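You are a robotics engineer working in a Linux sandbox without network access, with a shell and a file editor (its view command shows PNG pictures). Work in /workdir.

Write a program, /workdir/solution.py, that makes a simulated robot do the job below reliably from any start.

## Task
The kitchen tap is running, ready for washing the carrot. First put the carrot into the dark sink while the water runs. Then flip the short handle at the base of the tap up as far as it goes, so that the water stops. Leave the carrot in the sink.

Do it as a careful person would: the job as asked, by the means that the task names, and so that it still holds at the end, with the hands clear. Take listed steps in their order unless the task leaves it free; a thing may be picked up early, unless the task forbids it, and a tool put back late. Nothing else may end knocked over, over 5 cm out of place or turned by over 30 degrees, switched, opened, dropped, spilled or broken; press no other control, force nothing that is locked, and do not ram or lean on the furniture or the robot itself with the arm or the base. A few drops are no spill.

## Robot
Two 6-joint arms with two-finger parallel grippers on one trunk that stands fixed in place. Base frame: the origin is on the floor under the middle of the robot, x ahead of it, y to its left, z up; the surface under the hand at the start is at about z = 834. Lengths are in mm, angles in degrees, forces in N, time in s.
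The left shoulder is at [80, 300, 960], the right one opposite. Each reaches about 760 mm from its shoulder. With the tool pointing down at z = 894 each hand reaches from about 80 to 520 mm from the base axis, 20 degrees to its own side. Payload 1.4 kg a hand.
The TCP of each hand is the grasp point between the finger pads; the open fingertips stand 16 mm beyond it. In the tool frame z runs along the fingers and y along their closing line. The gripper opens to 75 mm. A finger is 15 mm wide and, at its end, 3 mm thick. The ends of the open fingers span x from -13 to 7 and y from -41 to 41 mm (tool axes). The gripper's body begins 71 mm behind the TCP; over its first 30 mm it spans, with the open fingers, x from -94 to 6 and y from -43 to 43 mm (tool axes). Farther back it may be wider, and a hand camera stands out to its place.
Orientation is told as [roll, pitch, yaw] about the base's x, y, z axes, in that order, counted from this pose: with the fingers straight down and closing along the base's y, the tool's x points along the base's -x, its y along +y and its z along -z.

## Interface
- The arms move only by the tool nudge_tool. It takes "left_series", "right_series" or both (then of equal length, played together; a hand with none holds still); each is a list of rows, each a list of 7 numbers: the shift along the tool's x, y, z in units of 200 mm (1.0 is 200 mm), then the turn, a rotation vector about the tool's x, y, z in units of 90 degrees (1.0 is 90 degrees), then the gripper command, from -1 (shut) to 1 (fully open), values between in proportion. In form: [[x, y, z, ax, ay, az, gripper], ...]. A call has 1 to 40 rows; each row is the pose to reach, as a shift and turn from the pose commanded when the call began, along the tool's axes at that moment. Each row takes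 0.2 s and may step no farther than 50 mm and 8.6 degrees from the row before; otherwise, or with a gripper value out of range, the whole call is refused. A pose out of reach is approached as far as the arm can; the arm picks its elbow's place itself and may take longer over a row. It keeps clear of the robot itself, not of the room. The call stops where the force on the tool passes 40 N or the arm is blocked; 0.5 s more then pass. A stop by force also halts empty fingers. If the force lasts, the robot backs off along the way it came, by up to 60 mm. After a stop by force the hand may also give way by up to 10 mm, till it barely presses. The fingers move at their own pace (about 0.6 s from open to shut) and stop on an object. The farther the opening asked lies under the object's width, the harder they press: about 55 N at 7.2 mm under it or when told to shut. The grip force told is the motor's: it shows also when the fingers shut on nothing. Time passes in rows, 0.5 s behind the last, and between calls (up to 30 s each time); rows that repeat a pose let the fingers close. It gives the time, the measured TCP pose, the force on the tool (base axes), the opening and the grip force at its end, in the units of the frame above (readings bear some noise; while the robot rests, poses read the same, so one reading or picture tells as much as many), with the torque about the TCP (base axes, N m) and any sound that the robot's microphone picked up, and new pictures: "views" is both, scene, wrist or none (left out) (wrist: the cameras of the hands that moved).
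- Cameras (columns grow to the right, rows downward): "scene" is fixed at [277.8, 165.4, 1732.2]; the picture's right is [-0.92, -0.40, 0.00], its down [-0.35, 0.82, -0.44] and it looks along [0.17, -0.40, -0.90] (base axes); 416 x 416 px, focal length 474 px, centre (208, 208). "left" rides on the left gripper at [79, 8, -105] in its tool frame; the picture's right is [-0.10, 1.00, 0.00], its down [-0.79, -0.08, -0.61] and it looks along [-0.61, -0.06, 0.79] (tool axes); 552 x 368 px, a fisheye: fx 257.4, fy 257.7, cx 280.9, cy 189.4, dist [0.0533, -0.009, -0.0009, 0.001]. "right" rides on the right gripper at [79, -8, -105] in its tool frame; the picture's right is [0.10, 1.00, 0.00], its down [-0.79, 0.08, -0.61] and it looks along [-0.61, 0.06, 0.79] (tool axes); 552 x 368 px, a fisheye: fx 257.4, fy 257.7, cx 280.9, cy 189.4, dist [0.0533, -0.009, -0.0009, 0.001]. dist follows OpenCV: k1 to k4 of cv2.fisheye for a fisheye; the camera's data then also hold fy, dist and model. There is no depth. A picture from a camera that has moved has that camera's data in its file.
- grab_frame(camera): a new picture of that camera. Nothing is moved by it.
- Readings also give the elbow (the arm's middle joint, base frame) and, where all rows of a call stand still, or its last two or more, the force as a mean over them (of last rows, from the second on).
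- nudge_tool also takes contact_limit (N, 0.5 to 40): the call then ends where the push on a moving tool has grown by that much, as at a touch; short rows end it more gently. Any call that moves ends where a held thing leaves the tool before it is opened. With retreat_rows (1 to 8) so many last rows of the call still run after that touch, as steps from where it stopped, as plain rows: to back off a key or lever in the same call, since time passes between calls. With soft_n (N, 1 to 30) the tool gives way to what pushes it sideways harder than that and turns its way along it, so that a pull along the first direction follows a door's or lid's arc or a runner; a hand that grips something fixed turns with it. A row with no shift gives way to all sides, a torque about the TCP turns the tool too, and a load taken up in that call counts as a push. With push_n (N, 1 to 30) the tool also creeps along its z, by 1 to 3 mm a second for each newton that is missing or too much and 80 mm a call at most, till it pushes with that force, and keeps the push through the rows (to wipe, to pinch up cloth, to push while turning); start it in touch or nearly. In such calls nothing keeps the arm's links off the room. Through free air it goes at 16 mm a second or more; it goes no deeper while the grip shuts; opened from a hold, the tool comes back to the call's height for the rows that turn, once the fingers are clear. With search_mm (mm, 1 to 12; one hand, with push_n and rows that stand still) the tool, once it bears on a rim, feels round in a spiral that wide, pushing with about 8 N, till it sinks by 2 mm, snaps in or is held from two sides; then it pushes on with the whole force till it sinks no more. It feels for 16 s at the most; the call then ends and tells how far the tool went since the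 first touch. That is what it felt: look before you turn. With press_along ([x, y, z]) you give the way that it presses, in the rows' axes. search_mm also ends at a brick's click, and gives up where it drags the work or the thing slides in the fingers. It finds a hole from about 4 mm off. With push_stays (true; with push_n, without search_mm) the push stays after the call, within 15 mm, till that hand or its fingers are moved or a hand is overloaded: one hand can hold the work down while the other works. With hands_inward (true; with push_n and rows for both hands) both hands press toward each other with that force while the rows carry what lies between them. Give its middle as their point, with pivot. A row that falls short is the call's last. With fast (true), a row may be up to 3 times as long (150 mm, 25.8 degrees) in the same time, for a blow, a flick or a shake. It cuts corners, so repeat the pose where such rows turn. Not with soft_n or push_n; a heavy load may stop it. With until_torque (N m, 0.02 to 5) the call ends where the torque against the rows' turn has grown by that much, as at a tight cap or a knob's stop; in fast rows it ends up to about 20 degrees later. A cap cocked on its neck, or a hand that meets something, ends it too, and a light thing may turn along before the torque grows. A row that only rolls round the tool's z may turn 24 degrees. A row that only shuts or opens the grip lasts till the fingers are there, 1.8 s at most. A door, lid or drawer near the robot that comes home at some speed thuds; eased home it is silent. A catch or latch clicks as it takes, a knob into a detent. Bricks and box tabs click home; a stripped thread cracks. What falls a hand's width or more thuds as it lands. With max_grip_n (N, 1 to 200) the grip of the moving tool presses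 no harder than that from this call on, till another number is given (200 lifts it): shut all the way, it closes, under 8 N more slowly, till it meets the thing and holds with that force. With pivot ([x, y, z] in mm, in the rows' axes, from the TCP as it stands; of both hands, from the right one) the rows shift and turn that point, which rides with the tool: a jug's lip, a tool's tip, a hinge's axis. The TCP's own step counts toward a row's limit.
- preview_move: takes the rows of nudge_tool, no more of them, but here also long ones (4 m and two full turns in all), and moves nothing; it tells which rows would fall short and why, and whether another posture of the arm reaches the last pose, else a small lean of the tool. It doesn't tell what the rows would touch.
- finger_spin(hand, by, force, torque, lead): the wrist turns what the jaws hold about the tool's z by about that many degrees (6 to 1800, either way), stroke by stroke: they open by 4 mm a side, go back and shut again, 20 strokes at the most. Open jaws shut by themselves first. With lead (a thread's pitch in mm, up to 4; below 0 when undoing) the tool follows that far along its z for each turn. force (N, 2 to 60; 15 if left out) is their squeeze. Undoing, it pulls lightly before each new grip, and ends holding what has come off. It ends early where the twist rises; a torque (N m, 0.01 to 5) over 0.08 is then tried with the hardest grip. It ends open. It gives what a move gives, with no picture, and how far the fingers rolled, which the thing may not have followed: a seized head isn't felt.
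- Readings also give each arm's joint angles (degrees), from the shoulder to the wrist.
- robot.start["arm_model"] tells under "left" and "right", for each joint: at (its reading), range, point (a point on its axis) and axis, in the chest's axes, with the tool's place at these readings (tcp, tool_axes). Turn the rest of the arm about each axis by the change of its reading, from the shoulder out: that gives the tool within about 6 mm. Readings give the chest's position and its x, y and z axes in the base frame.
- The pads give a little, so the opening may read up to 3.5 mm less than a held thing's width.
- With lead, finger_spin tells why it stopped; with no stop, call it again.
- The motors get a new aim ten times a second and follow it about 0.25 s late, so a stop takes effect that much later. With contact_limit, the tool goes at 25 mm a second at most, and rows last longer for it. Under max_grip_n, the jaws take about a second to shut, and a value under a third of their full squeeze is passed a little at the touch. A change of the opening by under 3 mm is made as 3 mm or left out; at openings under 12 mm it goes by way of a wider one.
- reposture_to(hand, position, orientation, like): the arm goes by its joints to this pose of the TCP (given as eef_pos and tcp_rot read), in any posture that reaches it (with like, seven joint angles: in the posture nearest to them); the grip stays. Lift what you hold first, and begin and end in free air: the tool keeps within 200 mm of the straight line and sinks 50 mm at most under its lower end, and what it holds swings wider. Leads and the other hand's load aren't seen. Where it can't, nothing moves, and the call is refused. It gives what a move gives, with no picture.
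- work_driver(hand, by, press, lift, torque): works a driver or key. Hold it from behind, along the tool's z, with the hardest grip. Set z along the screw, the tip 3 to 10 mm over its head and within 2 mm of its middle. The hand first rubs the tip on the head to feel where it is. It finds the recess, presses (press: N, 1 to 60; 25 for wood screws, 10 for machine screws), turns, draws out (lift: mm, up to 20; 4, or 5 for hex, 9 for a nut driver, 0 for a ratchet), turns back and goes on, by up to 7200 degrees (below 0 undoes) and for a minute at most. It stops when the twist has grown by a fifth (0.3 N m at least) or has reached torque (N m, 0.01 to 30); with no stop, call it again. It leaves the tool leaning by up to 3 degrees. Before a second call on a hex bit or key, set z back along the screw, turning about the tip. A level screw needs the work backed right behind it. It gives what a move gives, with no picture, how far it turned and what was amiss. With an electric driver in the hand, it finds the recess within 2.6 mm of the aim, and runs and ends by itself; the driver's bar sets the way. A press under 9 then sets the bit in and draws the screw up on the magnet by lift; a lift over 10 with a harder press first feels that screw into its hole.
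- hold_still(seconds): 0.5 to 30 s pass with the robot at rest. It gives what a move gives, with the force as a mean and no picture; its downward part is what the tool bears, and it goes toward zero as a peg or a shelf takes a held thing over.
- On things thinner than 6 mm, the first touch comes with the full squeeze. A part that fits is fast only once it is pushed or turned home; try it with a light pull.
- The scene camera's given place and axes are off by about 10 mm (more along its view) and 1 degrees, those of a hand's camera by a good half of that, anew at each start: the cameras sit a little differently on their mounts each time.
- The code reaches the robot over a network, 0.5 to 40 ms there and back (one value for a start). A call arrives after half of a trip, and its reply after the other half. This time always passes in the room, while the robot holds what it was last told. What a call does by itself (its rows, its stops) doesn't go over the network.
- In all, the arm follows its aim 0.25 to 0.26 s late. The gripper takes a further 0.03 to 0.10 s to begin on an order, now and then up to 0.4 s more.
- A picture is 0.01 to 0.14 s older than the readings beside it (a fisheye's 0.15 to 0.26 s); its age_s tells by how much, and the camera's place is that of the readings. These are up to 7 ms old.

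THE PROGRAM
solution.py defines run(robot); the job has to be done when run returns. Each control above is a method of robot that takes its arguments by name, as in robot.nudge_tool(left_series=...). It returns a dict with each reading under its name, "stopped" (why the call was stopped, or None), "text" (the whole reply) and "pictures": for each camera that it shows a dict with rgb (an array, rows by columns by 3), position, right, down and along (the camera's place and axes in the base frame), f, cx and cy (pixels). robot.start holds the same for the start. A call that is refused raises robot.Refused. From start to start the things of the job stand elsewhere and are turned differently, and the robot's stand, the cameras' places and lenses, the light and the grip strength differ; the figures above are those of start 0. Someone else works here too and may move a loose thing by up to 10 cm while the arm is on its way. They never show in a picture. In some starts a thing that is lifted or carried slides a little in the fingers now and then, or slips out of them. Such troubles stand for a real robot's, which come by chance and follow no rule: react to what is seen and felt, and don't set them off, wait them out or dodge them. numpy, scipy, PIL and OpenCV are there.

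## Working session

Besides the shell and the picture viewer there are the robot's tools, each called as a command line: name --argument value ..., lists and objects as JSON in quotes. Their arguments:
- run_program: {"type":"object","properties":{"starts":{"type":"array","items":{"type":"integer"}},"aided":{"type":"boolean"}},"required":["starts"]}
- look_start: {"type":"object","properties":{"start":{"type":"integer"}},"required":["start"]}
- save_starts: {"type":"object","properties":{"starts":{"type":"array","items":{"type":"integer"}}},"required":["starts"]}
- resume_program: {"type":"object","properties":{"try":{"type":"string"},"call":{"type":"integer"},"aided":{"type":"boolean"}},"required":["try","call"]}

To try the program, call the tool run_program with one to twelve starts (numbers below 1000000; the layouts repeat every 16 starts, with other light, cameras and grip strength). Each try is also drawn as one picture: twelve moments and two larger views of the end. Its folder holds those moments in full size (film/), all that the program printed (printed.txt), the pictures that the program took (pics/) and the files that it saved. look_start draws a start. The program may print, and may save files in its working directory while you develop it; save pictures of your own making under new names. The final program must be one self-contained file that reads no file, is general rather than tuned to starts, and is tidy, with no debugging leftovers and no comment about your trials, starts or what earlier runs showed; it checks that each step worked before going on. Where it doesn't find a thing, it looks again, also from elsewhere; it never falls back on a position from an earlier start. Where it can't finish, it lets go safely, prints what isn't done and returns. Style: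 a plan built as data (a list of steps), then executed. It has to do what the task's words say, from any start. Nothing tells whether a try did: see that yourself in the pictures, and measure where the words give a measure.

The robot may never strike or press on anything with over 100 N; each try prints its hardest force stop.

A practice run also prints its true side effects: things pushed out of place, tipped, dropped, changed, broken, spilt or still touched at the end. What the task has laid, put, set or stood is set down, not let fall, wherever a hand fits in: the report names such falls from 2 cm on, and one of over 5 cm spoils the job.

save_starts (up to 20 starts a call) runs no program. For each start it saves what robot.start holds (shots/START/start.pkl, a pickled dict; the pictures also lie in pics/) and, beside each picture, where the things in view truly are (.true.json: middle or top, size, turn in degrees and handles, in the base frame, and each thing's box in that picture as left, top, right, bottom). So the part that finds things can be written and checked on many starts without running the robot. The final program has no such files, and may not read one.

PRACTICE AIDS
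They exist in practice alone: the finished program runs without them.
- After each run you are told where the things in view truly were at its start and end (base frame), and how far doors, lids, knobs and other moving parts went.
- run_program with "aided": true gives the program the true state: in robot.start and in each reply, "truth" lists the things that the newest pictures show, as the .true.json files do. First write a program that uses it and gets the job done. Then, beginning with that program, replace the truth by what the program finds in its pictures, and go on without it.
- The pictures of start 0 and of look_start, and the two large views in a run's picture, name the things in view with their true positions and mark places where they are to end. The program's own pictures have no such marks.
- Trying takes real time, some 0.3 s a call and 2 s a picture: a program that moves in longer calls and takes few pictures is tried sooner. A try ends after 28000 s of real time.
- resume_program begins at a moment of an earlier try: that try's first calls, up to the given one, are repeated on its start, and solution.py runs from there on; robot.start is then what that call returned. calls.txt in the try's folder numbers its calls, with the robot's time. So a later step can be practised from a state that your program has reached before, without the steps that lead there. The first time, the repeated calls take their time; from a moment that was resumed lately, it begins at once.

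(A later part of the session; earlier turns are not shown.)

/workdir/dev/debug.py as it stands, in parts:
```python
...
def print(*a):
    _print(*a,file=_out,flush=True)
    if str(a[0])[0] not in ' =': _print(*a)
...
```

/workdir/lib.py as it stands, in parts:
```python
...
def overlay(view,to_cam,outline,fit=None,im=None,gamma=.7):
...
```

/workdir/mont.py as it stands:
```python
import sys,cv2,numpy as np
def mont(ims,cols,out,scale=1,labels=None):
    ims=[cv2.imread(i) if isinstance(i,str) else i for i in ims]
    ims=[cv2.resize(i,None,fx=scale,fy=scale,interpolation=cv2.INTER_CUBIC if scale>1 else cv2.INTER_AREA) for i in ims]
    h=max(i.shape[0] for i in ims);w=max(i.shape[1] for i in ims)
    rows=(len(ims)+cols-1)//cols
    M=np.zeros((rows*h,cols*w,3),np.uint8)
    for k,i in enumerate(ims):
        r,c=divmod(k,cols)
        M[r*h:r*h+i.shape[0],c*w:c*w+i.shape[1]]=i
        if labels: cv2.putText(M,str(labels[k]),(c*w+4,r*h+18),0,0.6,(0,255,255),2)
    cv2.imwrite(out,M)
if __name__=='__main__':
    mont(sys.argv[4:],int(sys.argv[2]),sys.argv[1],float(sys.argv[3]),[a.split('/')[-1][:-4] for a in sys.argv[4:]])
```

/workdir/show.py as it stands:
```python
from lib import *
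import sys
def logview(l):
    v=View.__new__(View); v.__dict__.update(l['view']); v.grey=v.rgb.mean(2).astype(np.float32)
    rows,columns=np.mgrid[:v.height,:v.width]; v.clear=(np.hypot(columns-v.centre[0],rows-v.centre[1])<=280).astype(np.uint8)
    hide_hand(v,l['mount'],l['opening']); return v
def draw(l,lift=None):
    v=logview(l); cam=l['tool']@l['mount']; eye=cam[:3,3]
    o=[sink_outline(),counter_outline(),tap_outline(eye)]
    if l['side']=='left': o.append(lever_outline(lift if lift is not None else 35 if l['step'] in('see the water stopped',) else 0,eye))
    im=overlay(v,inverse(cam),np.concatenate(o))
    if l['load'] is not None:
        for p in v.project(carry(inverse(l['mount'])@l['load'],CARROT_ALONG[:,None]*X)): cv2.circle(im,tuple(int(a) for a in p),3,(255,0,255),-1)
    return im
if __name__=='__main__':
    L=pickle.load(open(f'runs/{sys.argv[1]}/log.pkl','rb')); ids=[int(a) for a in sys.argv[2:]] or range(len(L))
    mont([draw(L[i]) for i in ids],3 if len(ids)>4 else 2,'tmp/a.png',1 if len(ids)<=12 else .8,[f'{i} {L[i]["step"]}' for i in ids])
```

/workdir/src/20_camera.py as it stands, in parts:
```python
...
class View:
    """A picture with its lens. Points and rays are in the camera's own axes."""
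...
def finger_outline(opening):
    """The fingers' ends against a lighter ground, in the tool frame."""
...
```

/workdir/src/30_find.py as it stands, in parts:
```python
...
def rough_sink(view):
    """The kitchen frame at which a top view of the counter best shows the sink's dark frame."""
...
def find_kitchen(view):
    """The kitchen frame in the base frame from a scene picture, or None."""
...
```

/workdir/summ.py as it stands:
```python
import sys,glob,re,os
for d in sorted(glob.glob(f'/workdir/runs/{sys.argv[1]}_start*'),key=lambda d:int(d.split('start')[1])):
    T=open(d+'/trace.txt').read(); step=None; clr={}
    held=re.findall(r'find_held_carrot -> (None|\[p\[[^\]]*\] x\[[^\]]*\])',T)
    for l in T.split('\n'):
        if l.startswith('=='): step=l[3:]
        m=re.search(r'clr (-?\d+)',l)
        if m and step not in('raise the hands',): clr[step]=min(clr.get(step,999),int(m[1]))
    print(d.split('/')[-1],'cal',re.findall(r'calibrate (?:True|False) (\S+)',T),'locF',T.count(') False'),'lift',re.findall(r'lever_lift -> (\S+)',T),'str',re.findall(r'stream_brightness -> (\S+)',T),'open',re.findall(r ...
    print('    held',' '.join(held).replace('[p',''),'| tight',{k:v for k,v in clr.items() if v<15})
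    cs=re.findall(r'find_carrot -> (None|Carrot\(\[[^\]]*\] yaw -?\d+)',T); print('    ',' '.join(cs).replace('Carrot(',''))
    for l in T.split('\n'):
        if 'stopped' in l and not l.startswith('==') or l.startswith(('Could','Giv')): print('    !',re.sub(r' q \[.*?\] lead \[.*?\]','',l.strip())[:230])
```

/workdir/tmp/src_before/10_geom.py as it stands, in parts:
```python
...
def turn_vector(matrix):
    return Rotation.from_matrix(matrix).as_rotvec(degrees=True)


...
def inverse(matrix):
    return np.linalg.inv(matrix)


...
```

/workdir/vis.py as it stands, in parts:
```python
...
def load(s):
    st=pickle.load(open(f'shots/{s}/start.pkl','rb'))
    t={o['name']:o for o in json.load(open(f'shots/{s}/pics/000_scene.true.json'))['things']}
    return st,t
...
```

```bash
cd /workdir && cat lib.py; cat build.py; grep -n "calibrate" runs/017_start2010/trace.txt; python - <<'E'
import pickle
L=pickle.load(open('runs/017_start2010/log.pkl','rb'))
for i,l in enumerate(L): print(i,l['side'],l['step'])
E
python summ.py 017 | grep cal
```

```text
import glob as _g
exec(''.join(open(f).read() for f in sorted(_g.glob('/workdir/src/*.py'))))
import pickle,json,time
from mont import mont
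from vis import load,starts
def read_pose(r,h): return pose(Rotation.from_euler('xyz',r[h+'_tcp_rot'],degrees=True).as_matrix()@POINTING_DOWN,r[h+'_eef_pos'])
def overlay(view,to_cam,outline,fit=None,im=None,gamma=.7):
    if im is None: im=(255*(view.rgb[:,:,::-1]/255.)**gamma).astype(np.uint8).copy(); im[view.clear==0,0]//=2
    px,n=draw_outline(view,to_cam,outline)
    for i,u in enumerate(px):
        if not np.all(np.isfinite(u)) or abs(u).max()>2000: continue
        c=(255,255,0) if fit is None else (0,255,0) if fit.matched[i] else (0,0,255) if fit.seen[i] else (255,0,0)
        cv2.circle(im,(int(round(u[0])),int(round(u[1]))),1,c,-1)
    return im
import glob,sys
s=''.join(open(f).read() for f in sorted(glob.glob('/workdir/src/*.py')))
s='\n\n\n'.join(open(f).read().strip('\n') for f in sorted(glob.glob('/workdir/src/*.py')))+'\n'
for extra in sys.argv[1:]: s+=open(f'/workdir/dev/{extra}.py').read()
open('/workdir/solution.py','w').write(s); compile(s,'solution.py','exec'); print(s.count('\n'),'lines')
8:== calibrate the right camera
10:    calibrate True 0.93 [3.3 -1.9 3.8]
48:== calibrate the left camera
50:    calibrate False 0.03 [0.0 0.0 0.0]
52:    calibrate False 0.03 [0.0 0.0 0.0]
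54:    calibrate False 0.03 [0.0 0.0 0.0]
55:Could not calibrate the left camera: the left camera does not show its fingers clearly.
56:== calibrate the left camera
58:    calibrate False 0.00 [0.0 0.0 0.0]
60:    calibrate False 0.09 [0.0 0.0 0.0]
62:    calibrate False 0.05 [0.0 0.0 0.0]
63:Could not calibrate the left camera: the left camera does not show its fingers clearly.
64:== calibrate the left camera
66:    calibrate False 0.03 [0.0 0.0 0.0]
68:    calibrate False 0.01 [0.0 0.0 0.0]
70:    calibrate False 0.09 [0.0 0.0 0.0]
71:Could not calibrate the left camera: the left camera does not show its fingers clearly.
72:== calibrate the left camera
74:    calibrate False 0.00 [0.0 0.0 0.0]
76:    calibrate False 0.04 [0.0 0.0 0.0]
78:    calibrate False 0.11 [0.0 0.0 0.0]
79:Could not calibrate the left camera: the left camera does not show its fingers clearly.
80:== calibrate the left camera
82:    calibrate False 0.04 [0.0 0.0 0.0]
84:    calibrate False 0.04 [0.0 0.0 0.0]
86:    calibrate False 0.07 [0.0 0.0 0.0]
87:Could not calibrate the left camera: the left camera does not show its fingers clearly.
90:Giving up. Not done: calibrate the left camera, look at the tap, reach under the lever, lift the lever, see the water stopped, draw the left arm back again.
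0 right calibrate the right camera
1 right find the carrot
2 right line up with the carrot
3 right pick it up
4 right carry it into the sink
5 right see it in the sink
6 left calibrate the left camera
7 left calibrate the left camera
8 left calibrate the left camera
9 left calibrate the left camera
10 left calibrate the left camera
11 left calibrate the left camera
12 left calibrate the left camera
13 left calibrate the left camera
14 left calibrate the left camera
15 left calibrate the left camera
16 left calibrate the left camera
17 left calibrate the left camera
18 left calibrate the left camera
19 left calibrate the left camera
20 left calibrate the left camera
017_start2000 cal ['0.93', '0.93'] locF 0 lift ['0.50', '35.00'] str ['1.20', '0.01'] open ['58', '58']
017_start2002 cal ['0.85', '0.96'] locF 0 lift ['0.50', '35.50'] str ['1.15', '0.01'] open ['58', '58', '58', '58']
017_start2003 cal ['0.94', '0.93'] locF 0 lift ['1.00', '36.00'] str ['1.03', '0.03'] open ['58', '58']
017_start2004 cal ['0.91', '0.95'] locF 0 lift ['1.00', '36.00'] str ['1.03', '0.01'] open ['58', '58']
017_start2005 cal ['0.93', '0.86'] locF 0 lift ['0.00', '35.00'] str ['1.04', '0.00'] open ['58', '58']
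017_start2008 cal ['0.86', '0.91'] locF 0 lift ['0.00', '35.50'] str ['1.06', '0.03'] open ['58', '58']
017_start2010 cal ['0.93', '0.03', '0.03', '0.03', '0.00', '0.09', '0.05', '0.03', '0.01', '0.09', '0.00', '0.04', '0.11', '0.04', '0.04', '0.07'] locF 0 lift [] str [] open ['58', '58']
    ! Could not calibrate the left camera: the left camera does not show its fingers clearly.
    ! Could not calibrate the left camera: the left camera does not show its fingers clearly.
    ! Could not calibrate the left camera: the left camera does not show its fingers clearly.
    ! Could not calibrate the left camera: the left camera does not show its fingers clearly.
    ! Could not calibrate the left camera: the left camera does not show its fingers clearly.
    ! Giving up. Not done: calibrate the left camera, look at the tap, reach under the lever, lift the lever, see the water stopped, draw the left arm back again.
017_start2011 cal ['0.95', '0.81'] locF 0 lift ['0.00', '35.00'] str ['1.06', '0.01'] open ['58', '58']
017_start2014 cal ['0.96', '0.91'] locF 0 lift ['0.50', '35.00'] str ['1.11', '0.01'] open ['58', '58']
017_start2015 cal ['0.89', '0.96'] locF 0 lift ['1.00', '36.50'] str ['1.03', '0.00'] open ['58', '58']
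017_start2017 cal ['0.84', '0.91'] locF 0 lift ['0.00', '36.00'] str ['0.95', '0.00'] open ['58', '58']
017_start2023 cal ['0.93', '0.96'] locF 0 lift ['0.50', '35.00'] str ['1.07', '0.01'] open ['43', '43']
```

```bash
cd /workdir && cat > t9.py <<'E'
from show import *
L=pickle.load(open('runs/017_start2010/log.pkl','rb'))
ims=[]
for i in (0,6,7,8):
    l=L[i]; v=logview(l); v.clear[:]=1
    ims.append(overlay(v,inverse(l['mount']),finger_outline(l['opening'])))
    print(l['opening'],l['mount'][:3,3],v.grey.mean())
mont(ims,2,'tmp/a.png',1,['r','l6','l7','l8'])
E
python t9.py; sed -n 1,56p runs/017_start2010/trace.txt | cut -c1-220
```

```text
75.0 [  82.46215187   -9.47132626 -101.14896845] 115.94854
75.0 [  78.59142946    7.94223074 -105.28593537] 239.49869
75.0 [  78.59142946    7.94223074 -105.28593537] 240.46611
75.0 [  78.59142946    7.94223074 -105.28593537] 240.6877
== find the sink
    find_kitchen -> [p[511.3 11.8 0.0] x[10.0 -0.0 0.0] z[0.0 0.0 10.0]]
== raise the hands
      l t3 n4 at [-205.5 263.1 919.0] q [-5.0 6.0 113.0 61.0 -0.0 -5.0] lead [-0.0 -0.6 -0.8 0.5 -0.1 -0.2] F [0.0 2.0 -3.0] w 75.0 clr 12  
      r t4 n4 at [-112.9 -285.1 917.4] q [4.0 25.0 88.0 66.0 0.0 3.0] lead [0.1 -0.3 -1.2 0.9 0.1 0.3] F [0.0 -1.0 -2.0] w 75.0 clr 79  
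== draw the left arm back
      l t8 n9 at [-289.3 287.9 983.4] q [0.0 -25.0 122.0 72.0 -0.0 -0.0] lead [0.2 -0.5 0.2 -0.4 0.3 -0.2] F [1.0 -2.0 1.0] w 75.0 clr 113  
== calibrate the right camera
      r t12 n8 at [-268.2 -199.8 900.7] q [26.0 -1.0 124.0 57.0 0.0 26.0] lead [0.2 -0.5 0.6 -0.5 -0.3 0.1] F [6.0 1.0 1.0] w 75.0 clr 91  
    calibrate True 0.93 [3.3 -1.9 3.8]
== find the carrot
      r t17 n7 at [-190.1 -280.6 999.5] q [7.0 -6.0 105.0 66.0 2.0 7.0] lead [-0.1 -0.6 -0.6 0.3 0.4 -0.0] F [1.0 2.0 -2.0] w 75.0 clr 86  
    localise #1 True 172 188 chi 1.8 [-11.3 -5.0 -2.7] off [0.1 0.1 0.1 2.8 -0.9 -1.4]
    find_carrot -> Carrot([-89.9 -336.7 848.3] yaw 155 m0.06 s0.44)
== line up with the carrot
    choose_grasp -> [p[-90.6 -336.4 850.2] x[-9.1 4.1 -0.2] z[0.1 -0.1 -10.0]] 58.00
      r t21 n1 at [-201.6 -286.2 998.3] q [7.0 -6.0 105.0 69.0 1.0 5.0] lead [-0.1 -0.3 -0.6 0.3 0.2 -0.1] F [2.0 2.0 0.0] w 58.0 clr 88  
      r t25 n7 at [-90.4 -335.8 909.0] q [-5.0 29.0 84.0 66.0 1.0 19.0] lead [-0.3 0.6 -0.7 0.2 -0.5 0.2] F [1.0 1.0 0.0] w 58.0 clr 21  
    localise #2 True 60 78 chi 0.7 [0.1 -0.4 1.1] off [-0.0 -0.0 0.2 3.0 -1.0 -1.6]
    find_carrot -> Carrot([-86.6 -338.2 848.3] yaw 155 m0.04 s1.00)
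    choose_grasp -> [p[-87.1 -337.9 850.5] x[-9.2 4.0 -0.2] z[0.1 -0.2 -10.0]] 58.00
      r t30 n1 at [-87.5 -336.0 910.8] q [-5.0 30.0 83.0 67.0 1.0 19.0] lead [0.0 0.3 -0.2 0.0 0.2 -0.5] F [-6.0 -0.0 -2.0] w 58.0 clr 21  
== reach down to it
      r t32 n4 at [-87.9 -337.1 869.3] q [-5.0 32.0 89.0 59.0 1.0 19.0] lead [-0.0 0.8 0.4 -0.4 0.1 -0.3] F [-0.0 1.0 1.0] w 58.0 clr 20 {'contact_limit': 25} 
      r t33 n2 at [-88.0 -337.3 850.4] q [-5.0 33.0 92.0 55.0 1.0 18.0] lead [-0.0 1.1 -0.1 -0.1 0.1 -0.4] F [1.0 0.0 3.0] w 58.0 clr 20 {'contact_limit': 25} 
== pick it up
      r t34 n1 at [-87.9 -337.2 850.0] q [-5.0 33.0 92.0 54.0 1.0 18.0] lead [-0.1 1.3 0.4 -0.8 0.1 -0.4] F [1.0 -0.0 5.0] w 58.0 clr 21  
      r t36 n1 at [-87.1 -336.4 849.7] q [-5.0 33.0 92.0 54.0 0.0 18.0] lead [0.0 1.2 0.4 -0.7 0.6 -0.3] F [-4.0 1.0 3.0] w 26.5 clr 31 {'max_grip_n': 45.0} 
      r t37 n7 at [-89.2 -335.1 891.3] q [-5.0 30.0 86.0 63.0 0.0 18.0] lead [-0.1 -0.7 -1.1 0.8 0.1 0.0] F [-4.0 -1.0 -3.0] w 26.5 clr 32  
    find_held_carrot -> [p[0.9 -0.4 1.0] x[10.0 0.3 -0.8] z[-0.8 -0.0 -10.0]]
== carry it into the sink
    choose_release -> [p[-54.2 -19.7 677.1] x[-0.0 -10.0 -0.2] z[0.0 0.2 -10.0]]
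      r t47 n26 at [-55.3 -19.9 710.5] q [41.0 76.0 45.0 59.0 -1.0 -49.0] lead [0.3 0.7 -0.0 0.1 -0.1 -0.4] F [-6.0 -5.0 3.0] w 26.4 clr 37  
    find_held_carrot -> [p[0.1 -0.0 0.1] x[10.0 0.2 -0.7] z[-0.7 -0.0 -10.0]]
    choose_release -> [p[-54.3 -20.9 677.1] x[-0.0 -10.0 -0.1] z[-0.0 0.1 -10.0]]
== set it down
      r t50 n4 at [-52.1 -18.8 686.0] q [41.0 80.0 41.0 58.0 -1.0 -49.0] lead [0.1 0.4 -0.1 0.5 0.5 -0.1] F [4.0 2.0 -2.0] w 26.4 clr 40  
      r t51 n2 at [-53.8 -20.2 680.9] q [41.0 81.0 41.0 58.0 -1.0 -49.0] lead [0.1 0.6 -0.3 -0.1 0.5 -0.1] F [-2.0 -2.0 2.0] w 26.4 clr 38  
      r t52 n2 at [-52.3 -19.3 680.3] q [41.0 82.0 40.0 58.0 -0.0 -49.0] lead [0.1 0.9 0.5 -1.6 0.3 -0.2] F [-2.0 -2.0 3.0] w 26.4 clr 40  
      r t52 n2 at [-51.3 -18.9 679.1] q [41.0 82.0 40.0 58.0 -0.0 -49.0] lead [0.1 1.3 1.2 -2.8 0.2 -0.3] F [5.0 6.0 4.0] w 26.5 clr 40  
      r t53 n2 at [-49.4 -18.0 683.1] q [41.0 82.0 39.0 58.0 -0.0 -49.0] lead [0.1 0.2 0.6 -0.5 0.0 -0.0] F [-8.0 -7.0 2.0] w 26.5 clr 42  
      r t54 n1 at [-47.2 -16.7 680.5] q [41.0 82.0 39.0 57.0 -0.0 -49.0] lead [0.1 -0.1 0.5 0.5 -0.2 0.0] F [7.0 4.0 0.0] w 50.4 clr 41  
      r t56 n7 at [-48.8 -20.1 736.0] q [40.0 75.0 40.0 64.0 -0.0 -49.0] lead [0.2 -2.1 1.7 -1.0 0.0 0.1] F [1.0 1.0 -3.0] w 50.5 clr 40  
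== see it in the sink
    find_carrot -> Carrot([-47.7 -17.0 675.3] yaw -92 m0.04 s1.00)
== draw the right arm back
      r t63 n20 at [-289.3 -268.1 978.3] q [16.0 -23.0 122.0 71.0 3.0 16.0] lead [-0.1 -0.5 0.2 -0.3 0.3 0.5] F [2.0 2.0 3.0] w 50.5 clr 111  
== calibrate the left camera
      l t67 n7 at [-266.6 150.1 900.8] q [-31.0 2.0 121.0 57.0 0.0 -31.0] lead [-0.5 0.5 -0.2 -0.4 -0.4 -0.6] F [-4.0 3.0 -2.0] w 75.0 clr 91  
    calibrate False 0.03 [0.0 0.0 0.0]
      l t72 n5 at [-268.3 50.7 900.3] q [-46.0 15.0 106.0 59.0 0.0 -46.0] lead [-0.4 0.9 -0.8 0.5 -0.6 -0.5] F [-4.0 6.0 -2.0] w 75.0 clr 90  
    calibrate False 0.03 [0.0 0.0 0.0]
      l t76 n3 at [-290.3 101.4 915.1] q [-42.0 3.0 116.0 61.0 -0.0 -43.0] lead [0.1 -0.4 0.3 0.2 -0.1 0.4] F [5.0 -5.0 1.0] w 75.0 clr 106  
    calibrate False 0.03 [0.0 0.0 0.0]
Could not calibrate the left camera: the left camera does not show its fingers clearly.
== calibrate the left camera
```

View /workdir/tmp/a.png

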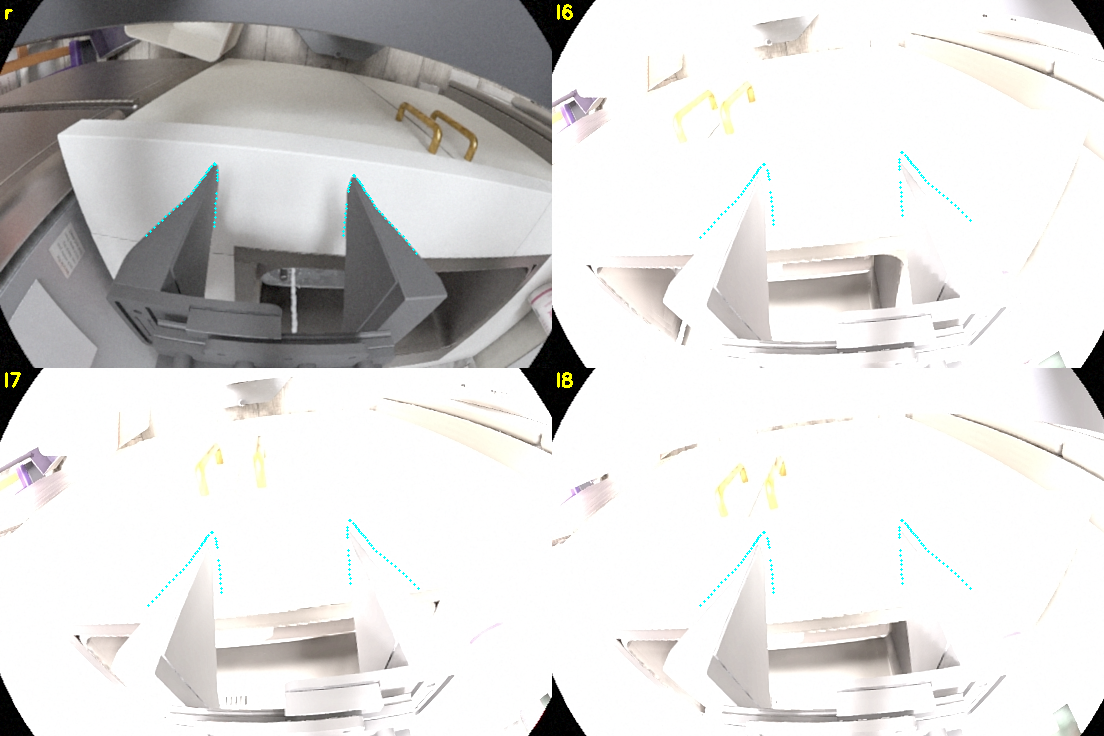

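```bash
cd /workdir && ls runs/017_start2010 runs/017_start2010/pics | head -60; cat > t10.py <<'E'
from show import *
import glob
for d in sorted(glob.glob('runs/*/log.pkl')):
    try: L=pickle.load(open(d,'rb'))
    except Exception as e: continue
    try:
        print(d.split('/')[1],' '.join('%s%d'%(l['side'][0],l['view']['rgb'].mean()) for l in L[:14]))
    except Exception as e: pass
E
python t10.py | tail -60
```

```text
runs/017_start2010:
calls.txt
film
film.png
log.pkl
moves.pkl
pics
printed.txt
solution.py
trace.txt

runs/017_start2010/pics:
000_left.json
000_left.png
000_right.json
000_right.png
000_scene.json
000_scene.png
001_scene.json
001_scene.png
002_left.json
002_left.png
003_right.json
003_right.png
010_right.json
010_right.png
014_right.json
014_right.png
019_right.json
019_right.png
029_right.json
029_right.png
033_right.json
033_right.png
043_right.json
043_right.png
048_left.json
048_left.png
052_left.json
052_left.png
056_left.json
056_left.png
059_left.json
059_left.png
063_left.json
063_left.png
067_left.json
067_left.png
070_left.json
070_left.png
074_left.json
074_left.png
077_left.json
077_left.png
081_left.json
081_left.png
085_left.json
085_left.png
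088_left.json
088_left.png
007_start0 r114 r120 r104 r107 r52 r51 l111 l101 l93 l80 l103 l104 l103 l116
008_start1 r124 r112 r120 r121 r46 r42 l122 l93 l78 l106
008_start3 r139 r130 r105 r103 r62 r68 l119 l104 l77 l114
008_start6 r132 r137 r112 r107 r54 r51 l121 l97 l70 l100
008_start7 r125 r108 r107 r101 r62 r71 r66 l124 l88 l74 l94
009_start2 r123 r129 r102 r94 r63 r59 r63 r61 r55 r58 r117 r115 r134 r121
009_start4 r122 r125 r118 r116 r59 r44 l108 l84 l64 l93
009_start5 r105 r98 r92 r101 r51 r43 r61 r58 l119 l102 l74 l100
009_start8 r112 r113 r104 r108 r38 r39 l119 l98 l73 l94
010_start10 r98 r109 r92 r98 r45 r34 l113 l101 l76 l106
010_start11 r119 r106 r111 r109 r43 r39 l120 l101 l78 l92
010_start12 r108 r104 r104 r109 r103 r110 r103 r115 r97 r104 r104 r42 r40 l116
010_start13 r127 r104 r117 r125 r50 r52 l125 l107 l82 l105
010_start14 r119 r118 r123 r124 r54 r51 l141 l110 l88 l100
010_start15 r118 r123 r113 r126 r52 r45 l125 l94 l68 l83
010_start2 r118 r122 r89 r92 r62 r59 l94 l79 l60 l79
010_start9 r78 r72 r71 r73 r70 r72 r69 r77 r66 r72 r68 r67 r76 r66
011_start13 r127 r104 r114 r113
011_start9 r78 r72 r71 r63
012_start103 r104 r106 r113 r117 r65 r60 l116 l103 l84 l98
012_start105 r115 r114 r105 r106 r58 r48 l118 l88 l70 l92
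012_start108 r113 r111 r100 r104 r54 r45 l122 l96 l75 l103
012_start118 r108 r118 r84 r98 r52 r47 l124 l98 l75 l92
012_start12 r108 r104 r105 r108 r62 r55 l116 l91 l71 l88
012_start125 r114 r100 r112 r114 r42 r39 l118 l96 l72 l98
012_start129 r110 r111 r109 r111 r53 r41 l127 l100 l74 l98
012_start9 r78 r72 r72 r79 r39 r37 l112 l84 l72 l91
013_start0 r102 r116 r104 r109 r103 r109 r46 r44 l122 l91 l76 l93
013_start1 r118 r115 r124 r109 r52 r58 l124 l94 l72 l89
013_start10 r98 r110 r93 r95 r47 r100 r83 l130 l96 l71 l100
013_start11 r119 r106 r110 r114 r109 r107 r41 r40 l120 l100 l74 l92
013_start14 r119 r118 r123 r121 r55 r52 l138 l95 l86 l100 l113 l85 l106
013_start2 r118 r122 r108 r97 r97 r60 r57 l102 l73 l60 l79
013_start4 r117 r120 r136 r116 r115 r120 r54 r46 l111 l84 l67 l92
013_start5 r108 r96 r91 r100 r53 r108 r95 r97 r55 r52 l124 l97 l77 l100
013_start6 r131 r136 r116 r121 r63 r140 r120 r107 r120 r151 r156 r72 r59 l116
013_start8 r112 r112 r104 r94 r47 r118 r115 r118 r50 r43 l122 l102 l75 l98
014_start0 r114 r120 r102 r101 r45 r104 r86 r49 r58 r61 l105 l96 l78 l90
014_start1 r118 r115 r124 r125 r127 r126 r58 r46 l123 l94 l73 l89
014_start10 r100 r102 r99 r100 r44 r109 r93 r52 r54 r54 l124 l99 l76 l101
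014_start11 r119 r106 r111 r109 r55 r100 r46 r99 r47 r100 l112 l96 l75 l94
014_start13 r127 r104 r120 r110 r130 r115 r59 r47 l128 l103 l75 l105
014_start14 r120 r110 r118 r119 r119 r135 r125 r64 r57 l132 l117 l90 l113
014_start4 r122 r124 r117 r122 r120 r115 r115 r52 r41 l116 l79 l74 l91
014_start5 r106 r98 r93 r104 r49 r105 r84 r43 r55 r35 l119 l103 l73 l94
014_start6 r137 r136 r116 r122 r63 r141 r121 r74 r76 r61 l115 l108 l76 l95
014_start9 r78 r72 r72 r80 r39 r85 r32 r31 r79 r30 r28 r25 l109 l83
017_start2000 r108 r102 r103 r103 r42 r40 l117 l88 l76 l91
017_start2002 r114 r111 r87 r80 r107 r95 r87 r53 r41 l120 l98 l77 l101
017_start2003 r109 r117 r90 r85 r73 r66 l124 l113 l79 l107
017_start2004 r125 r112 r126 r126 r56 r44 l126 l102 l77 l95
017_start2005 r123 r131 r117 r122 r54 r57 l120 l103 l75 l100
017_start2008 r135 r130 r126 r116 r49 r47 l122 l109 l74 l94
017_start2010 r115 r115 r104 r114 r57 r48 l239 l240 l240 l240 l239 l238 l239 l240
017_start2011 r113 r99 r96 r109 r51 r37 l133 l105 l86 l102
017_start2014 r109 r118 r114 r119 r47 r46 l113 l91 l71 l96
017_start2015 r117 r119 r120 r119 r52 r45 l131 l114 l82 l111
017_start2017 r106 r103 r108 r106 r48 r46 l123 l94 l72 l94
017_start2023 r133 r127 r134 r125 r78 r77 l118 l92 l72 l94
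```

```bash
cd /workdir && cat > t11.py <<'E'
from lib import *
d='runs/017_start2010/pics/'
n=['000_left','002_left','000_right','000_scene']
ims=[cv2.imread(d+k+'.png') for k in n]
ims[3]=cv2.resize(ims[3],(368,368)); ims[3]=np.pad(ims[3],((0,0),(0,552-368),(0,0)))
print([i.mean() for i in ims])
mont(ims,2,'tmp/a.png',1,n)
print(open(d+'000_left.json').read()); print(open(d+'048_left.json').read())
import glob
for f in sorted(glob.glob('shots/*/pics'),key=lambda s:int(s.split('/')[1])):
    fs=sorted(glob.glob(f+'/*.png')); print(f.split('/')[1],[(x.split('_')[-1][0],int(cv2.imread(x).mean())) for x in fs],end=' | ')
E
python t11.py
```

```text
[np.float64(242.05119394559966), np.float64(240.1933220436883), np.float64(122.91153709829868), np.float64(87.78816983039277)]
{"position": [227.4, 308.7, 990.1], "right": [0.1003, 0.9949, 0.0077], "down": [0.782, -0.0836, 0.6177], "along": [0.6152, -0.0559, -0.7864], "f": 257.4, "cx": 280.9, "cy": 189.4, "fy": 257.7, "dist": [0.0533, -0.009, -0.0009, 0.001], "model": "fisheye", "age_s": 0.193}
{"position": [166.1, 170.2, 1006.0], "right": [0.0991, 0.995, -0.0038], "down": [0.7866, -0.076, 0.6128], "along": [0.6096, -0.0638, -0.7902], "f": 257.4, "cx": 280.9, "cy": 189.4, "fy": 257.7, "dist": [0.0533, -0.009, -0.0009, 0.001], "model": "fisheye", "age_s": 0.2}
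0 [('l', 109), ('r', 121), ('s', 110)] | 1 [('l', 135), ('r', 136), ('s', 136)] | 2 [('l', 107), ('r', 135), ('s', 105)] | 3 [('l', 140), ('r', 134), ('s', 116)] | 4 [('l', 119), ('r', 120), ('s', 119)] | 5 [('l', 117), ('r', 94), ('s', 113)] | 6 [('l', 132), ('r', 124), ('s', 152)] | 7 [('l', 120), ('r', 114), ('s', 122)] | 8 [('l', 111), ('r', 119), ('s', 116)] | 9 [('l', 118), ('r', 81), ('s', 105)] | 10 [('l', 128), ('r', 105), ('s', 129)] | 11 [('l', 130), ('r', 112), ('s', 118)] | 12 [('l', 121), ('r', 101), ('s', 111)] | 13 [('l', 123), ('r', 109), ('s', 121)] | 14 [('l', 117), ('r', 119), ('s', 124)] | 15 [('l', 117), ('r', 127), ('s', 119)] | 16 [('l', 109), ('r', 140), ('s', 111)] | 17 [('l', 130), ('r', 139), ('s', 132)] | 18 [('l', 122), ('r', 115), ('s', 108)] | 19 [('l', 130), ('r', 110), ('s', 115)] | 20 [('l', 117), ('r', 116), ('s', 113)] | 21 [('l', 131), ('r', 95), ('s', 120)] | 22 [('l', 120), ('r', 98), ('s', 129)] | 23 [('l', 126), ('r', 123), ('s', 106)] | 24 [('l', 112), ('r', 94), ('s', 116)] | 25 [('l', 135), ('r', 134), ('s', 121)] | 26 [('l', 113), ('r', 115), ('s', 98)] | 27 [('l', 120), ('r', 126), ('s', 115)] | 28 [('l', 115), ('r', 103), ('s', 109)] | 29 [('l', 97), ('r', 97), ('s', 128)] | 30 [('l', 93), ('r', 109), ('s', 124)] | 31 [('l', 138), ('r', 114), ('s', 118)] | 32 [('l', 113), ('r', 105), ('s', 100)] | 33 [('l', 145), ('r', 118), ('s', 118)] | 34 [('l', 123), ('r', 116), ('s', 110)] | 35 [('l', 125), ('r', 126), ('s', 112)] | 36 [('l', 123), ('r', 131), ('s', 109)] | 37 [('l', 95), ('r', 93), ('s', 118)] | 38 [('l', 105), ('r', 113), ('s', 128)] | 39 [('l', 137), ('r', 124), ('s', 119)] | 40 [('l', 109), ('r', 103), ('s', 113)] | 41 [('l', 137), ('r', 123), ('s', 91)] | 42 [('l', 120), ('r', 110), ('s', 124)] | 43 [('l', 127), ('r',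 115), ('s', 99)] | 44 [('l', 121), ('r', 134), ('s', 102)] | 45 [('l', 115), ('r', 102), ('s', 121)] | 46 [('l', 91), ('r', 96), ('s', 128)] | 47 [('l', 128), ('r', 120), ('s', 103)] | 48 [('l', 111), ('r', 128), ('s', 128)] | 49 [('l', 133), ('r', 110), ('s', 139)] | 50 [('l', 123), ('r', 139), ('s', 127)] | 51 [('l', 138), ('r', 118), ('s', 115)] | 52 [('l', 119), ('r', 107), ('s', 114)] | 53 [('l', 108), ('r', 103), ('s', 117)] | 54 [('l', 119), ('r', 104), ('s', 112)] | 55 [('l', 131), ('r', 131), ('s', 129)] | 1000 [('l', 99), ('r', 109), ('s', 112)] | 1001 [('l', 122), ('r', 130), ('s', 122)] | 1002 [('l', 118), ('r', 109), ('s', 116)] | 1003 [('l', 122), ('r', 123), ('s', 116)] | 1004 [('l', 144), ('r', 131), ('s', 95)] | 1005 [('l', 100), ('r', 105), ('s', 95)] | 1006 [('l', 130), ('r', 123), ('s', 101)] | 1007 [('l', 118), ('r', 142), ('s', 130)] | 1008 [('l', 127), ('r', 104), ('s', 121)] | 1009 [('l', 120), ('r', 111), ('s', 126)] | 1010 [('l', 147), ('r', 126), ('s', 113)] | 1011 [('l', 116), ('r', 117), ('s', 121)] | 1012 [('l', 138), ('r', 95), ('s', 106)] | 1013 [('l', 106), ('r', 107), ('s', 117)] | 1014 [('l', 125), ('r', 106), ('s', 119)] | 1015 [('l', 119), ('r', 128), ('s', 125)] | 1016 [('l', 121), ('r', 103), ('s', 116)] | 1017 [('l', 118), ('r', 107), ('s', 112)] | 1018 [('l', 144), ('r', 111), ('s', 111)] | 1019 [('l', 136), ('r', 135), ('s', 121)] | 1020 [('l', 125), ('r', 124), ('s', 103)] | 1021 [('l', 136), ('r', 114), ('s', 116)] | 1022 [('l', 124), ('r', 105), ('s', 129)] | 1023 [('l', 119), ('r', 111), ('s', 132)] | 1024 [('l', 120), ('r', 118), ('s', 112)] | 1025 [('l', 127), ('r', 112), ('s', 102)] | 1026 [('l', 126), ('r', 116), ('s', 128)] | 1027 [('l', 121), ('r', 116), ('s', 142)] | 1028 [('l', 107), ('r', 128), ('s', 110)] | 1029 [('l',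 129), ('r', 118), ('s', 131)] | 1030 [('l', 123), ('r', 117), ('s', 118)] | 1031 [('l', 113), ('r', 117), ('s', 121)] | 1032 [('l', 127), ('r', 111), ('s', 121)] | 1033 [('l', 131), ('r', 127), ('s', 121)] | 1034 [('l', 102), ('r', 112), ('s', 129)] | 1035 [('l', 132), ('r', 132), ('s', 118)] | 1036 [('l', 142), ('r', 119), ('s', 116)] | 1037 [('l', 102), ('r', 119), ('s', 124)] | 1038 [('l', 112), ('r', 147), ('s', 107)] | 1039 [('l', 135), ('r', 119), ('s', 130)] | 
```

View /workdir/tmp/a.png

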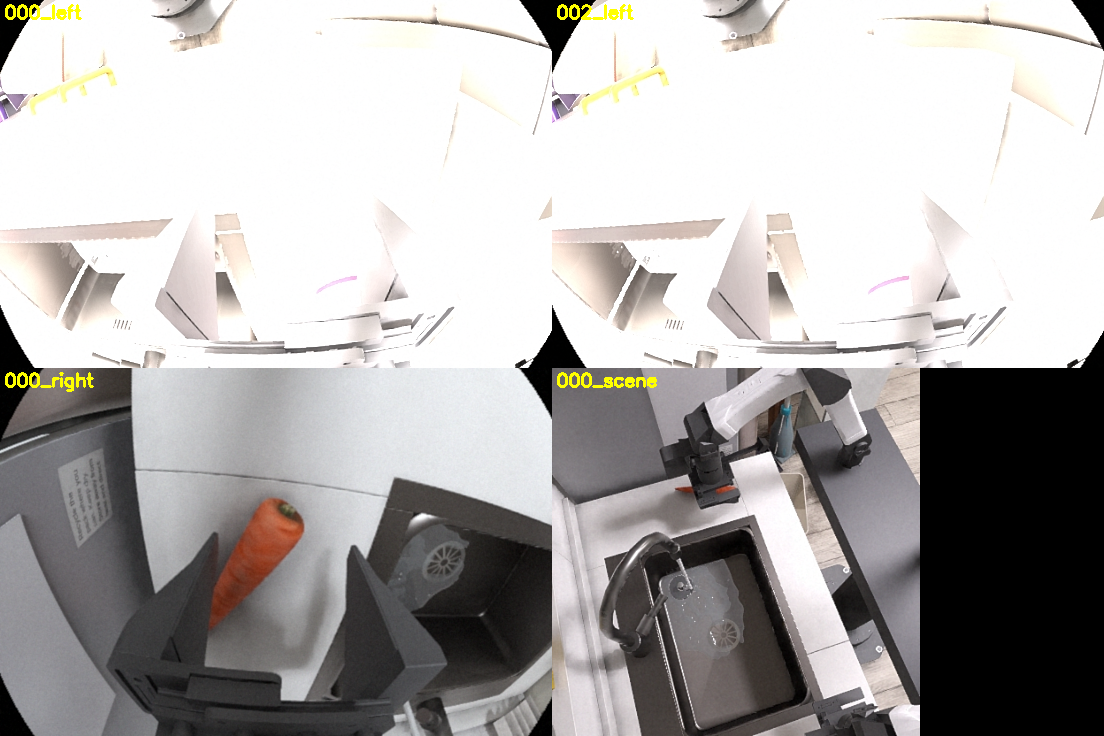

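save_starts --starts '[5002,5018,5034,5050,5066,5082,5098,5114,5130,5146,5162,5178,5194,5210,5226,5242,5258,5274,5290,2010]'

```text
shots/5002: start.pkl, pics/000_scene.true.json, pics/000_right.true.json, pics/000_left.true.json
shots/5018: start.pkl, pics/000_scene.true.json, pics/000_right.true.json, pics/000_left.true.json
shots/5034: start.pkl, pics/000_scene.true.json, pics/000_right.true.json, pics/000_left.true.json
shots/5050: start.pkl, pics/000_scene.true.json, pics/000_right.true.json, pics/000_left.true.json
shots/5066: start.pkl, pics/000_scene.true.json, pics/000_right.true.json, pics/000_left.true.json
shots/5082: start.pkl, pics/000_scene.true.json, pics/000_right.true.json, pics/000_left.true.json
shots/5098: start.pkl, pics/000_scene.true.json, pics/000_right.true.json, pics/000_left.true.json
shots/5114: start.pkl, pics/000_scene.true.json, pics/000_right.true.json, pics/000_left.true.json
shots/5130: start.pkl, pics/000_scene.true.json, pics/000_right.true.json, pics/000_left.true.json
shots/5146: start.pkl, pics/000_scene.true.json, pics/000_right.true.json, pics/000_left.true.json
shots/5162: start.pkl, pics/000_scene.true.json, pics/000_right.true.json, pics/000_left.true.json
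shots/5178: start.pkl, pics/000_scene.true.json, pics/000_right.true.json, pics/000_left.true.json
shots/5194: start.pkl, pics/000_scene.true.json, pics/000_right.true.json, pics/000_left.true.json
shots/5210: start.pkl, pics/000_scene.true.json, pics/000_right.true.json, pics/000_left.true.json
shots/5226: start.pkl, pics/000_scene.true.json, pics/000_right.true.json, pics/000_left.true.json
shots/5242: start.pkl, pics/000_scene.true.json, pics/000_right.true.json, pics/000_left.true.json
shots/5258: start.pkl, pics/000_scene.true.json, pics/000_right.true.json, pics/000_left.true.json
shots/5274: start.pkl, pics/000_scene.true.json, pics/000_right.true.json, pics/000_left.true.json
shots/5290: start.pkl, pics/000_scene.true.json, pics/000_right.true.json, pics/000_left.true.json
shots/2010: start.pkl, pics/000_scene.true.json, pics/000_right.true.json, pics/000_left.true.json
```

```bash
cd /workdir && cat > t12.py <<'E'
from lib import *
import glob,sys
lo,hi=int(sys.argv[1]),int(sys.argv[2])
for f in sorted(glob.glob('shots/*/pics'),key=lambda s:int(s.split('/')[1])):
    s=int(f.split('/')[1])
    if not lo<=s<=hi: continue
    fs=sorted(glob.glob(f+'/*.png')); m=[int(cv2.imread(x).mean()) for x in fs]
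    if len(sys.argv)>3 or max(m)>160 or min(m)<80: print(s,m,end=' | ')
E
python t12.py 2000 6000 all; python - <<'E'
import json
for c in ('left','scene'):
    print(json.load(open(f'/workdir/shots/2010/pics/000_{c}.true.json')))
E
```

```text
2010 [242, 122, 131] | 5002 [125, 114, 131] | 5018 [117, 105, 105] | 5034 [123, 138, 125] | 5050 [114, 115, 131] | 5066 [113, 125, 85] | 5082 [131, 127, 117] | 5098 [111, 111, 119] | 5114 [124, 118, 106] | 5130 [80, 127, 113] | 5146 [113, 111, 117] | 5162 [106, 127, 126] | 5178 [122, 135, 105] | 5194 [120, 132, 131] | 5210 [117, 112, 117] | 5226 [131, 110, 145] | 5242 [139, 137, 117] | 5258 [120, 111, 101] | 5274 [129, 118, 112] | 5290 [127, 112, 117] | {'time_s': 0.0, 'things': [{'name': 'carrot', 'centre': [461.0, -332.0, 850.0], 'size': [167.0, 33.0, 32.0], 'yaw': 156.0, 'tilt': 0, 'foot_top_z': [834.0, 866.0], 'box': [-20, 273, -7, 292]}, {'name': 'sink', 'top': [524.0, 18.0, 661.0], 'size': [434.0, 277.0], 'yaw': -90.0}, {'name': 'kitchen tap lever', 'centre': [672.0, -32.0, 883.0], 'handles': [[641.0, -62.0, 886.0]], 'moves': 'turns', 'axis': [0.72, -0.69, 0.0], 'pivot': [697.0, -8.0, 881.0], 'now': 35.0, 'shut_open': [0.0, 35.0], 'box': [86, 348, 145, 381]}, {'name': 'laundry soap bottle', 'centre': [465.0, 358.0, 916.0], 'size': [72.0, 52.0, 165.0], 'yaw': -80.0, 'tilt': 0, 'foot_top_z': [834.0, 999.0], 'box': [304, 257, 438, 453]}, {'name': 'air freshener pot', 'centre': [485.0, 470.0, 990.0], 'size': [64.0, 64.0, 60.0], 'yaw': -90.0, 'tilt': 0, 'foot_top_z': [960.0, 1020.0], 'box': [416, 329, 559, 458]}, {'name': 'sink plug', 'centre': [600.0, -150.0, 676.0], 'size': [72.0, 72.0, 30.0], 'yaw': -90.0, 'tilt': 0, 'foot_top_z': [661.0, 691.0], 'box': [86, 245, 109, 269]}, {'name': 'pothos plant', 'centre': [590.0, 488.0, 1116.0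], 'size': [221.0, 220.0, 311.0], 'yaw': -90.0, 'tilt': 0, 'foot_top_z': [960.0, 1271.0], 'box': [376, 336, 566, 488]}, {'name': 'kitchen tap spout', 'centre': [648.0, -57.0, 1072.0], 'handles': [[653.0, -53.0, 1153.0]], 'moves': 'turns', 'axis': [0.0, 0.0, 1.0], 'pivot': [715.0, 12.0, 936.0], 'now': 0.0, 'shut_open': [0.0, -45.0], 'box': [-3, 340, 185, 488]}, {'name': 'middle fridge door', 'centre': [309.0, -704.0, 834.0], 'handles': [[282.0, -534.0, 994.0]], 'moves': 'turns', 'axis': [0.0, 0.0, 1.0], 'pivot': [295.0, -972.0, 0.0], 'now': 0.0, 'shut_open': [0.0, 92.0]}, {'name': 'chiller drawer', 'centre': [493.0, -689.0, 750.0], 'handles': [[330.0, -689.0, 790.0]], 'moves': 'slides', 'axis': [-1.0, 0.0, 0.0], 'now': 0.0, 'shut_open': [0.0, 271.0]}, {'name': 'left sink cabinet door', 'centre': [279.0, 231.0, 448.0], 'handles': [[240.0, 60.0, 680.0]], 'moves': 'turns', 'axis': [0.0, 0.0, -1.0], 'pivot': [272.0, 427.0, 0.0], 'now': 0.0, 'shut_open': [0.0, 90.0], 'box': [55, 36, 364, 107]}]}
{'time_s': 0.0, 'things': [{'name': 'carrot', 'centre': [461.0, -332.0, 850.0], 'size': [167.0, 33.0, 32.0], 'yaw': 156.0, 'tilt': 0, 'foot_top_z': [834.0, 866.0], 'box': [138, 133, 208, 143]}, {'name': 'sink', 'top': [524.0, 18.0, 661.0], 'size': [434.0, 277.0], 'yaw': -90.0}, {'name': 'kitchen tap lever', 'centre': [672.0, -32.0, 883.0], 'handles': [[641.0, -62.0, 886.0]], 'moves': 'turns', 'axis': [0.72, -0.69, 0.0], 'pivot': [697.0, -8.0, 881.0], 'now': 35.0, 'shut_open': [0.0, 35.0], 'box': [95, 255, 131, 304]}, {'name': 'laundry soap bottle', 'centre': [465.0, 358.0, 916.0], 'size': [72.0, 52.0, 165.0], 'yaw': -80.0, 'tilt': 0, 'foot_top_z': [834.0, 999.0]}, {'name': 'air freshener pot', 'centre': [485.0, 470.0, 990.0], 'size': [64.0, 64.0, 60.0], 'yaw': -90.0, 'tilt': 0, 'foot_top_z':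 [960.0, 1020.0]}, {'name': 'sink plug', 'centre': [600.0, -150.0, 676.0], 'size': [72.0, 72.0, 30.0], 'yaw': -90.0, 'tilt': 0, 'foot_top_z': [661.0, 691.0], 'box': [132, 242, 160, 261]}, {'name': 'pothos plant', 'centre': [590.0, 488.0, 1116.0], 'size': [221.0, 220.0, 311.0], 'yaw': -90.0, 'tilt': 0, 'foot_top_z': [960.0, 1271.0]}, {'name': 'kitchen tap spout', 'centre': [648.0, -57.0, 1072.0], 'handles': [[653.0, -53.0, 1153.0]], 'moves': 'turns', 'axis': [0.0, 0.0, 1.0], 'pivot': [715.0, 12.0, 936.0], 'now': 0.0, 'shut_open': [0.0, -45.0], 'box': [53, 185, 147, 316]}, {'name': 'middle fridge door', 'centre': [309.0, -704.0, 834.0], 'handles': [[282.0, -534.0, 994.0]], 'moves': 'turns', 'axis': [0.0, 0.0, 1.0], 'pivot': [295.0, -972.0, 0.0], 'now': 0.0, 'shut_open': [0.0, 92.0], 'box': [210, 53, 233, 105]}, {'name': 'chiller drawer', 'centre': [493.0, -689.0, 750.0], 'handles': [[330.0, -689.0, 790.0]], 'moves': 'slides', 'axis': [-1.0, 0.0, 0.0], 'now': 0.0, 'shut_open': [0.0, 271.0]}, {'name': 'left sink cabinet door', 'centre': [279.0, 231.0, 448.0], 'handles': [[240.0, 60.0, 680.0]], 'moves': 'turns', 'axis': [0.0, 0.0, -1.0], 'pivot': [272.0, 427.0, 0.0], 'now': 0.0, 'shut_open': [0.0, 90.0]}]}
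```

```bash
cd /workdir && cat vis.py | head -30; cat > t13.py <<'E'
from lib import *
import sys
np.set_printoptions(suppress=True,precision=1,linewidth=200)
_fo=fit_outline; last={}
def fit_outline(v,o,p,s):
    last['fit']=_fo(v,o,p,s); last['p']=p; last['o']=o; return last['fit']
import lib; lib.fit_outline=fit_outline
ims=[];names=[]
for s in map(int,sys.argv[1:]):
    st,t=load(s); v=View(st['pictures']['scene']); K=lib.find_kitchen(v); f=last['fit']; r=rough_sink(v)
    print(s,K is None,'rough',r[:2,3]-t['sink']['top'][:2],turn_vector(r[:3,:3])[2],'fit',f.change,f.matched[:144].reshape(4,-1).sum(1),f.matched[144:].sum(), t['sink'])
    ims.append(overlay(v,last['p'](f.change),last['o'],f)); names.append(str(s))
mont(ims,3,'tmp/a.png',1.2,names)
E
python t13.py 1004 1028 1037
```

```text
import numpy as np, cv2, json, pickle, glob, os
from mont import mont
def project(pic,P):
    P=np.asarray(P,float); A=np.array([pic['right'],pic['down'],pic['along']])
    c=(P-np.asarray(pic['position']))@A.T
    if pic.get('model')=='fisheye':
        r=np.hypot(c[...,0],c[...,1])+1e-9; th=np.arctan2(r,c[...,2]); k=pic['dist']
        t2=th*th; d=th*(1+t2*(k[0]+t2*(k[1]+t2*(k[2]+t2*k[3]))))
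        return np.stack([pic['cx']+pic['f']*d*c[...,0]/r,pic['cy']+pic['fy']*d*c[...,1]/r],-1)
    return np.stack([pic['cx']+pic['f']*c[...,0]/c[...,2],pic['cy']+pic['f']*c[...,1]/c[...,2]],-1)
def rays(pic,uv):
    uv=np.asarray(uv,float); x=(uv[...,0]-pic['cx'])/pic['f']; y=(uv[...,1]-pic['cy'])/pic.get('fy',pic['f'])
    if pic.get('model')=='fisheye':
        d=np.hypot(x,y)+1e-9; th=d.copy(); k=pic['dist']
        for _ in range(8):
            t2=th*th; th=d/(1+t2*(k[0]+t2*(k[1]+t2*(k[2]+t2*k[3]))))
        c=np.stack([np.sin(th)*x/d,np.sin(th)*y/d,np.cos(th)],-1)
    else:
        c=np.stack([x,y,np.ones_like(x)],-1); c/=np.linalg.norm(c,axis=-1,keepdims=True)
    return c@np.array([pic['right'],pic['down'],pic['along']])
def load(s):
    st=pickle.load(open(f'shots/{s}/start.pkl','rb'))
    t={o['name']:o for o in json.load(open(f'shots/{s}/pics/000_scene.true.json'))['things']}
    return st,t
def starts(): return sorted(int(os.path.basename(d)) for d in glob.glob('shots/*'))
1004 True rough [44.  8.] 0.0 fit [-25.7  -4.   -0.4   2.6   0.4  -5.6  -0.2   0.4  -0. ] [11  0 28  0] 60 {'name': 'sink', 'top': [574.0, 118.0, 661.0], 'size': [434.0, 277.0], 'yaw': -90.0}
1028 True rough [ 8. 20.] 0.0 fit [-14.6  -3.6  -0.8   1.5   0.4   2.3   0.   -0.2  -0. ] [16  0 24  0] 51 {'name': 'sink', 'top': [574.0, 118.0, 661.0], 'size': [434.0, 277.0], 'yaw': -90.0}
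1037 True rough [16. 10.] 0.0 fit [-20.1 -16.1   0.8   2.1   1.6   1.   -0.8   0.2  -0.1] [13 12 27  0] 63 {'name': 'sink', 'top': [524.0, 68.0, 661.0], 'size': [434.0, 277.0], 'yaw': -90.0}
```

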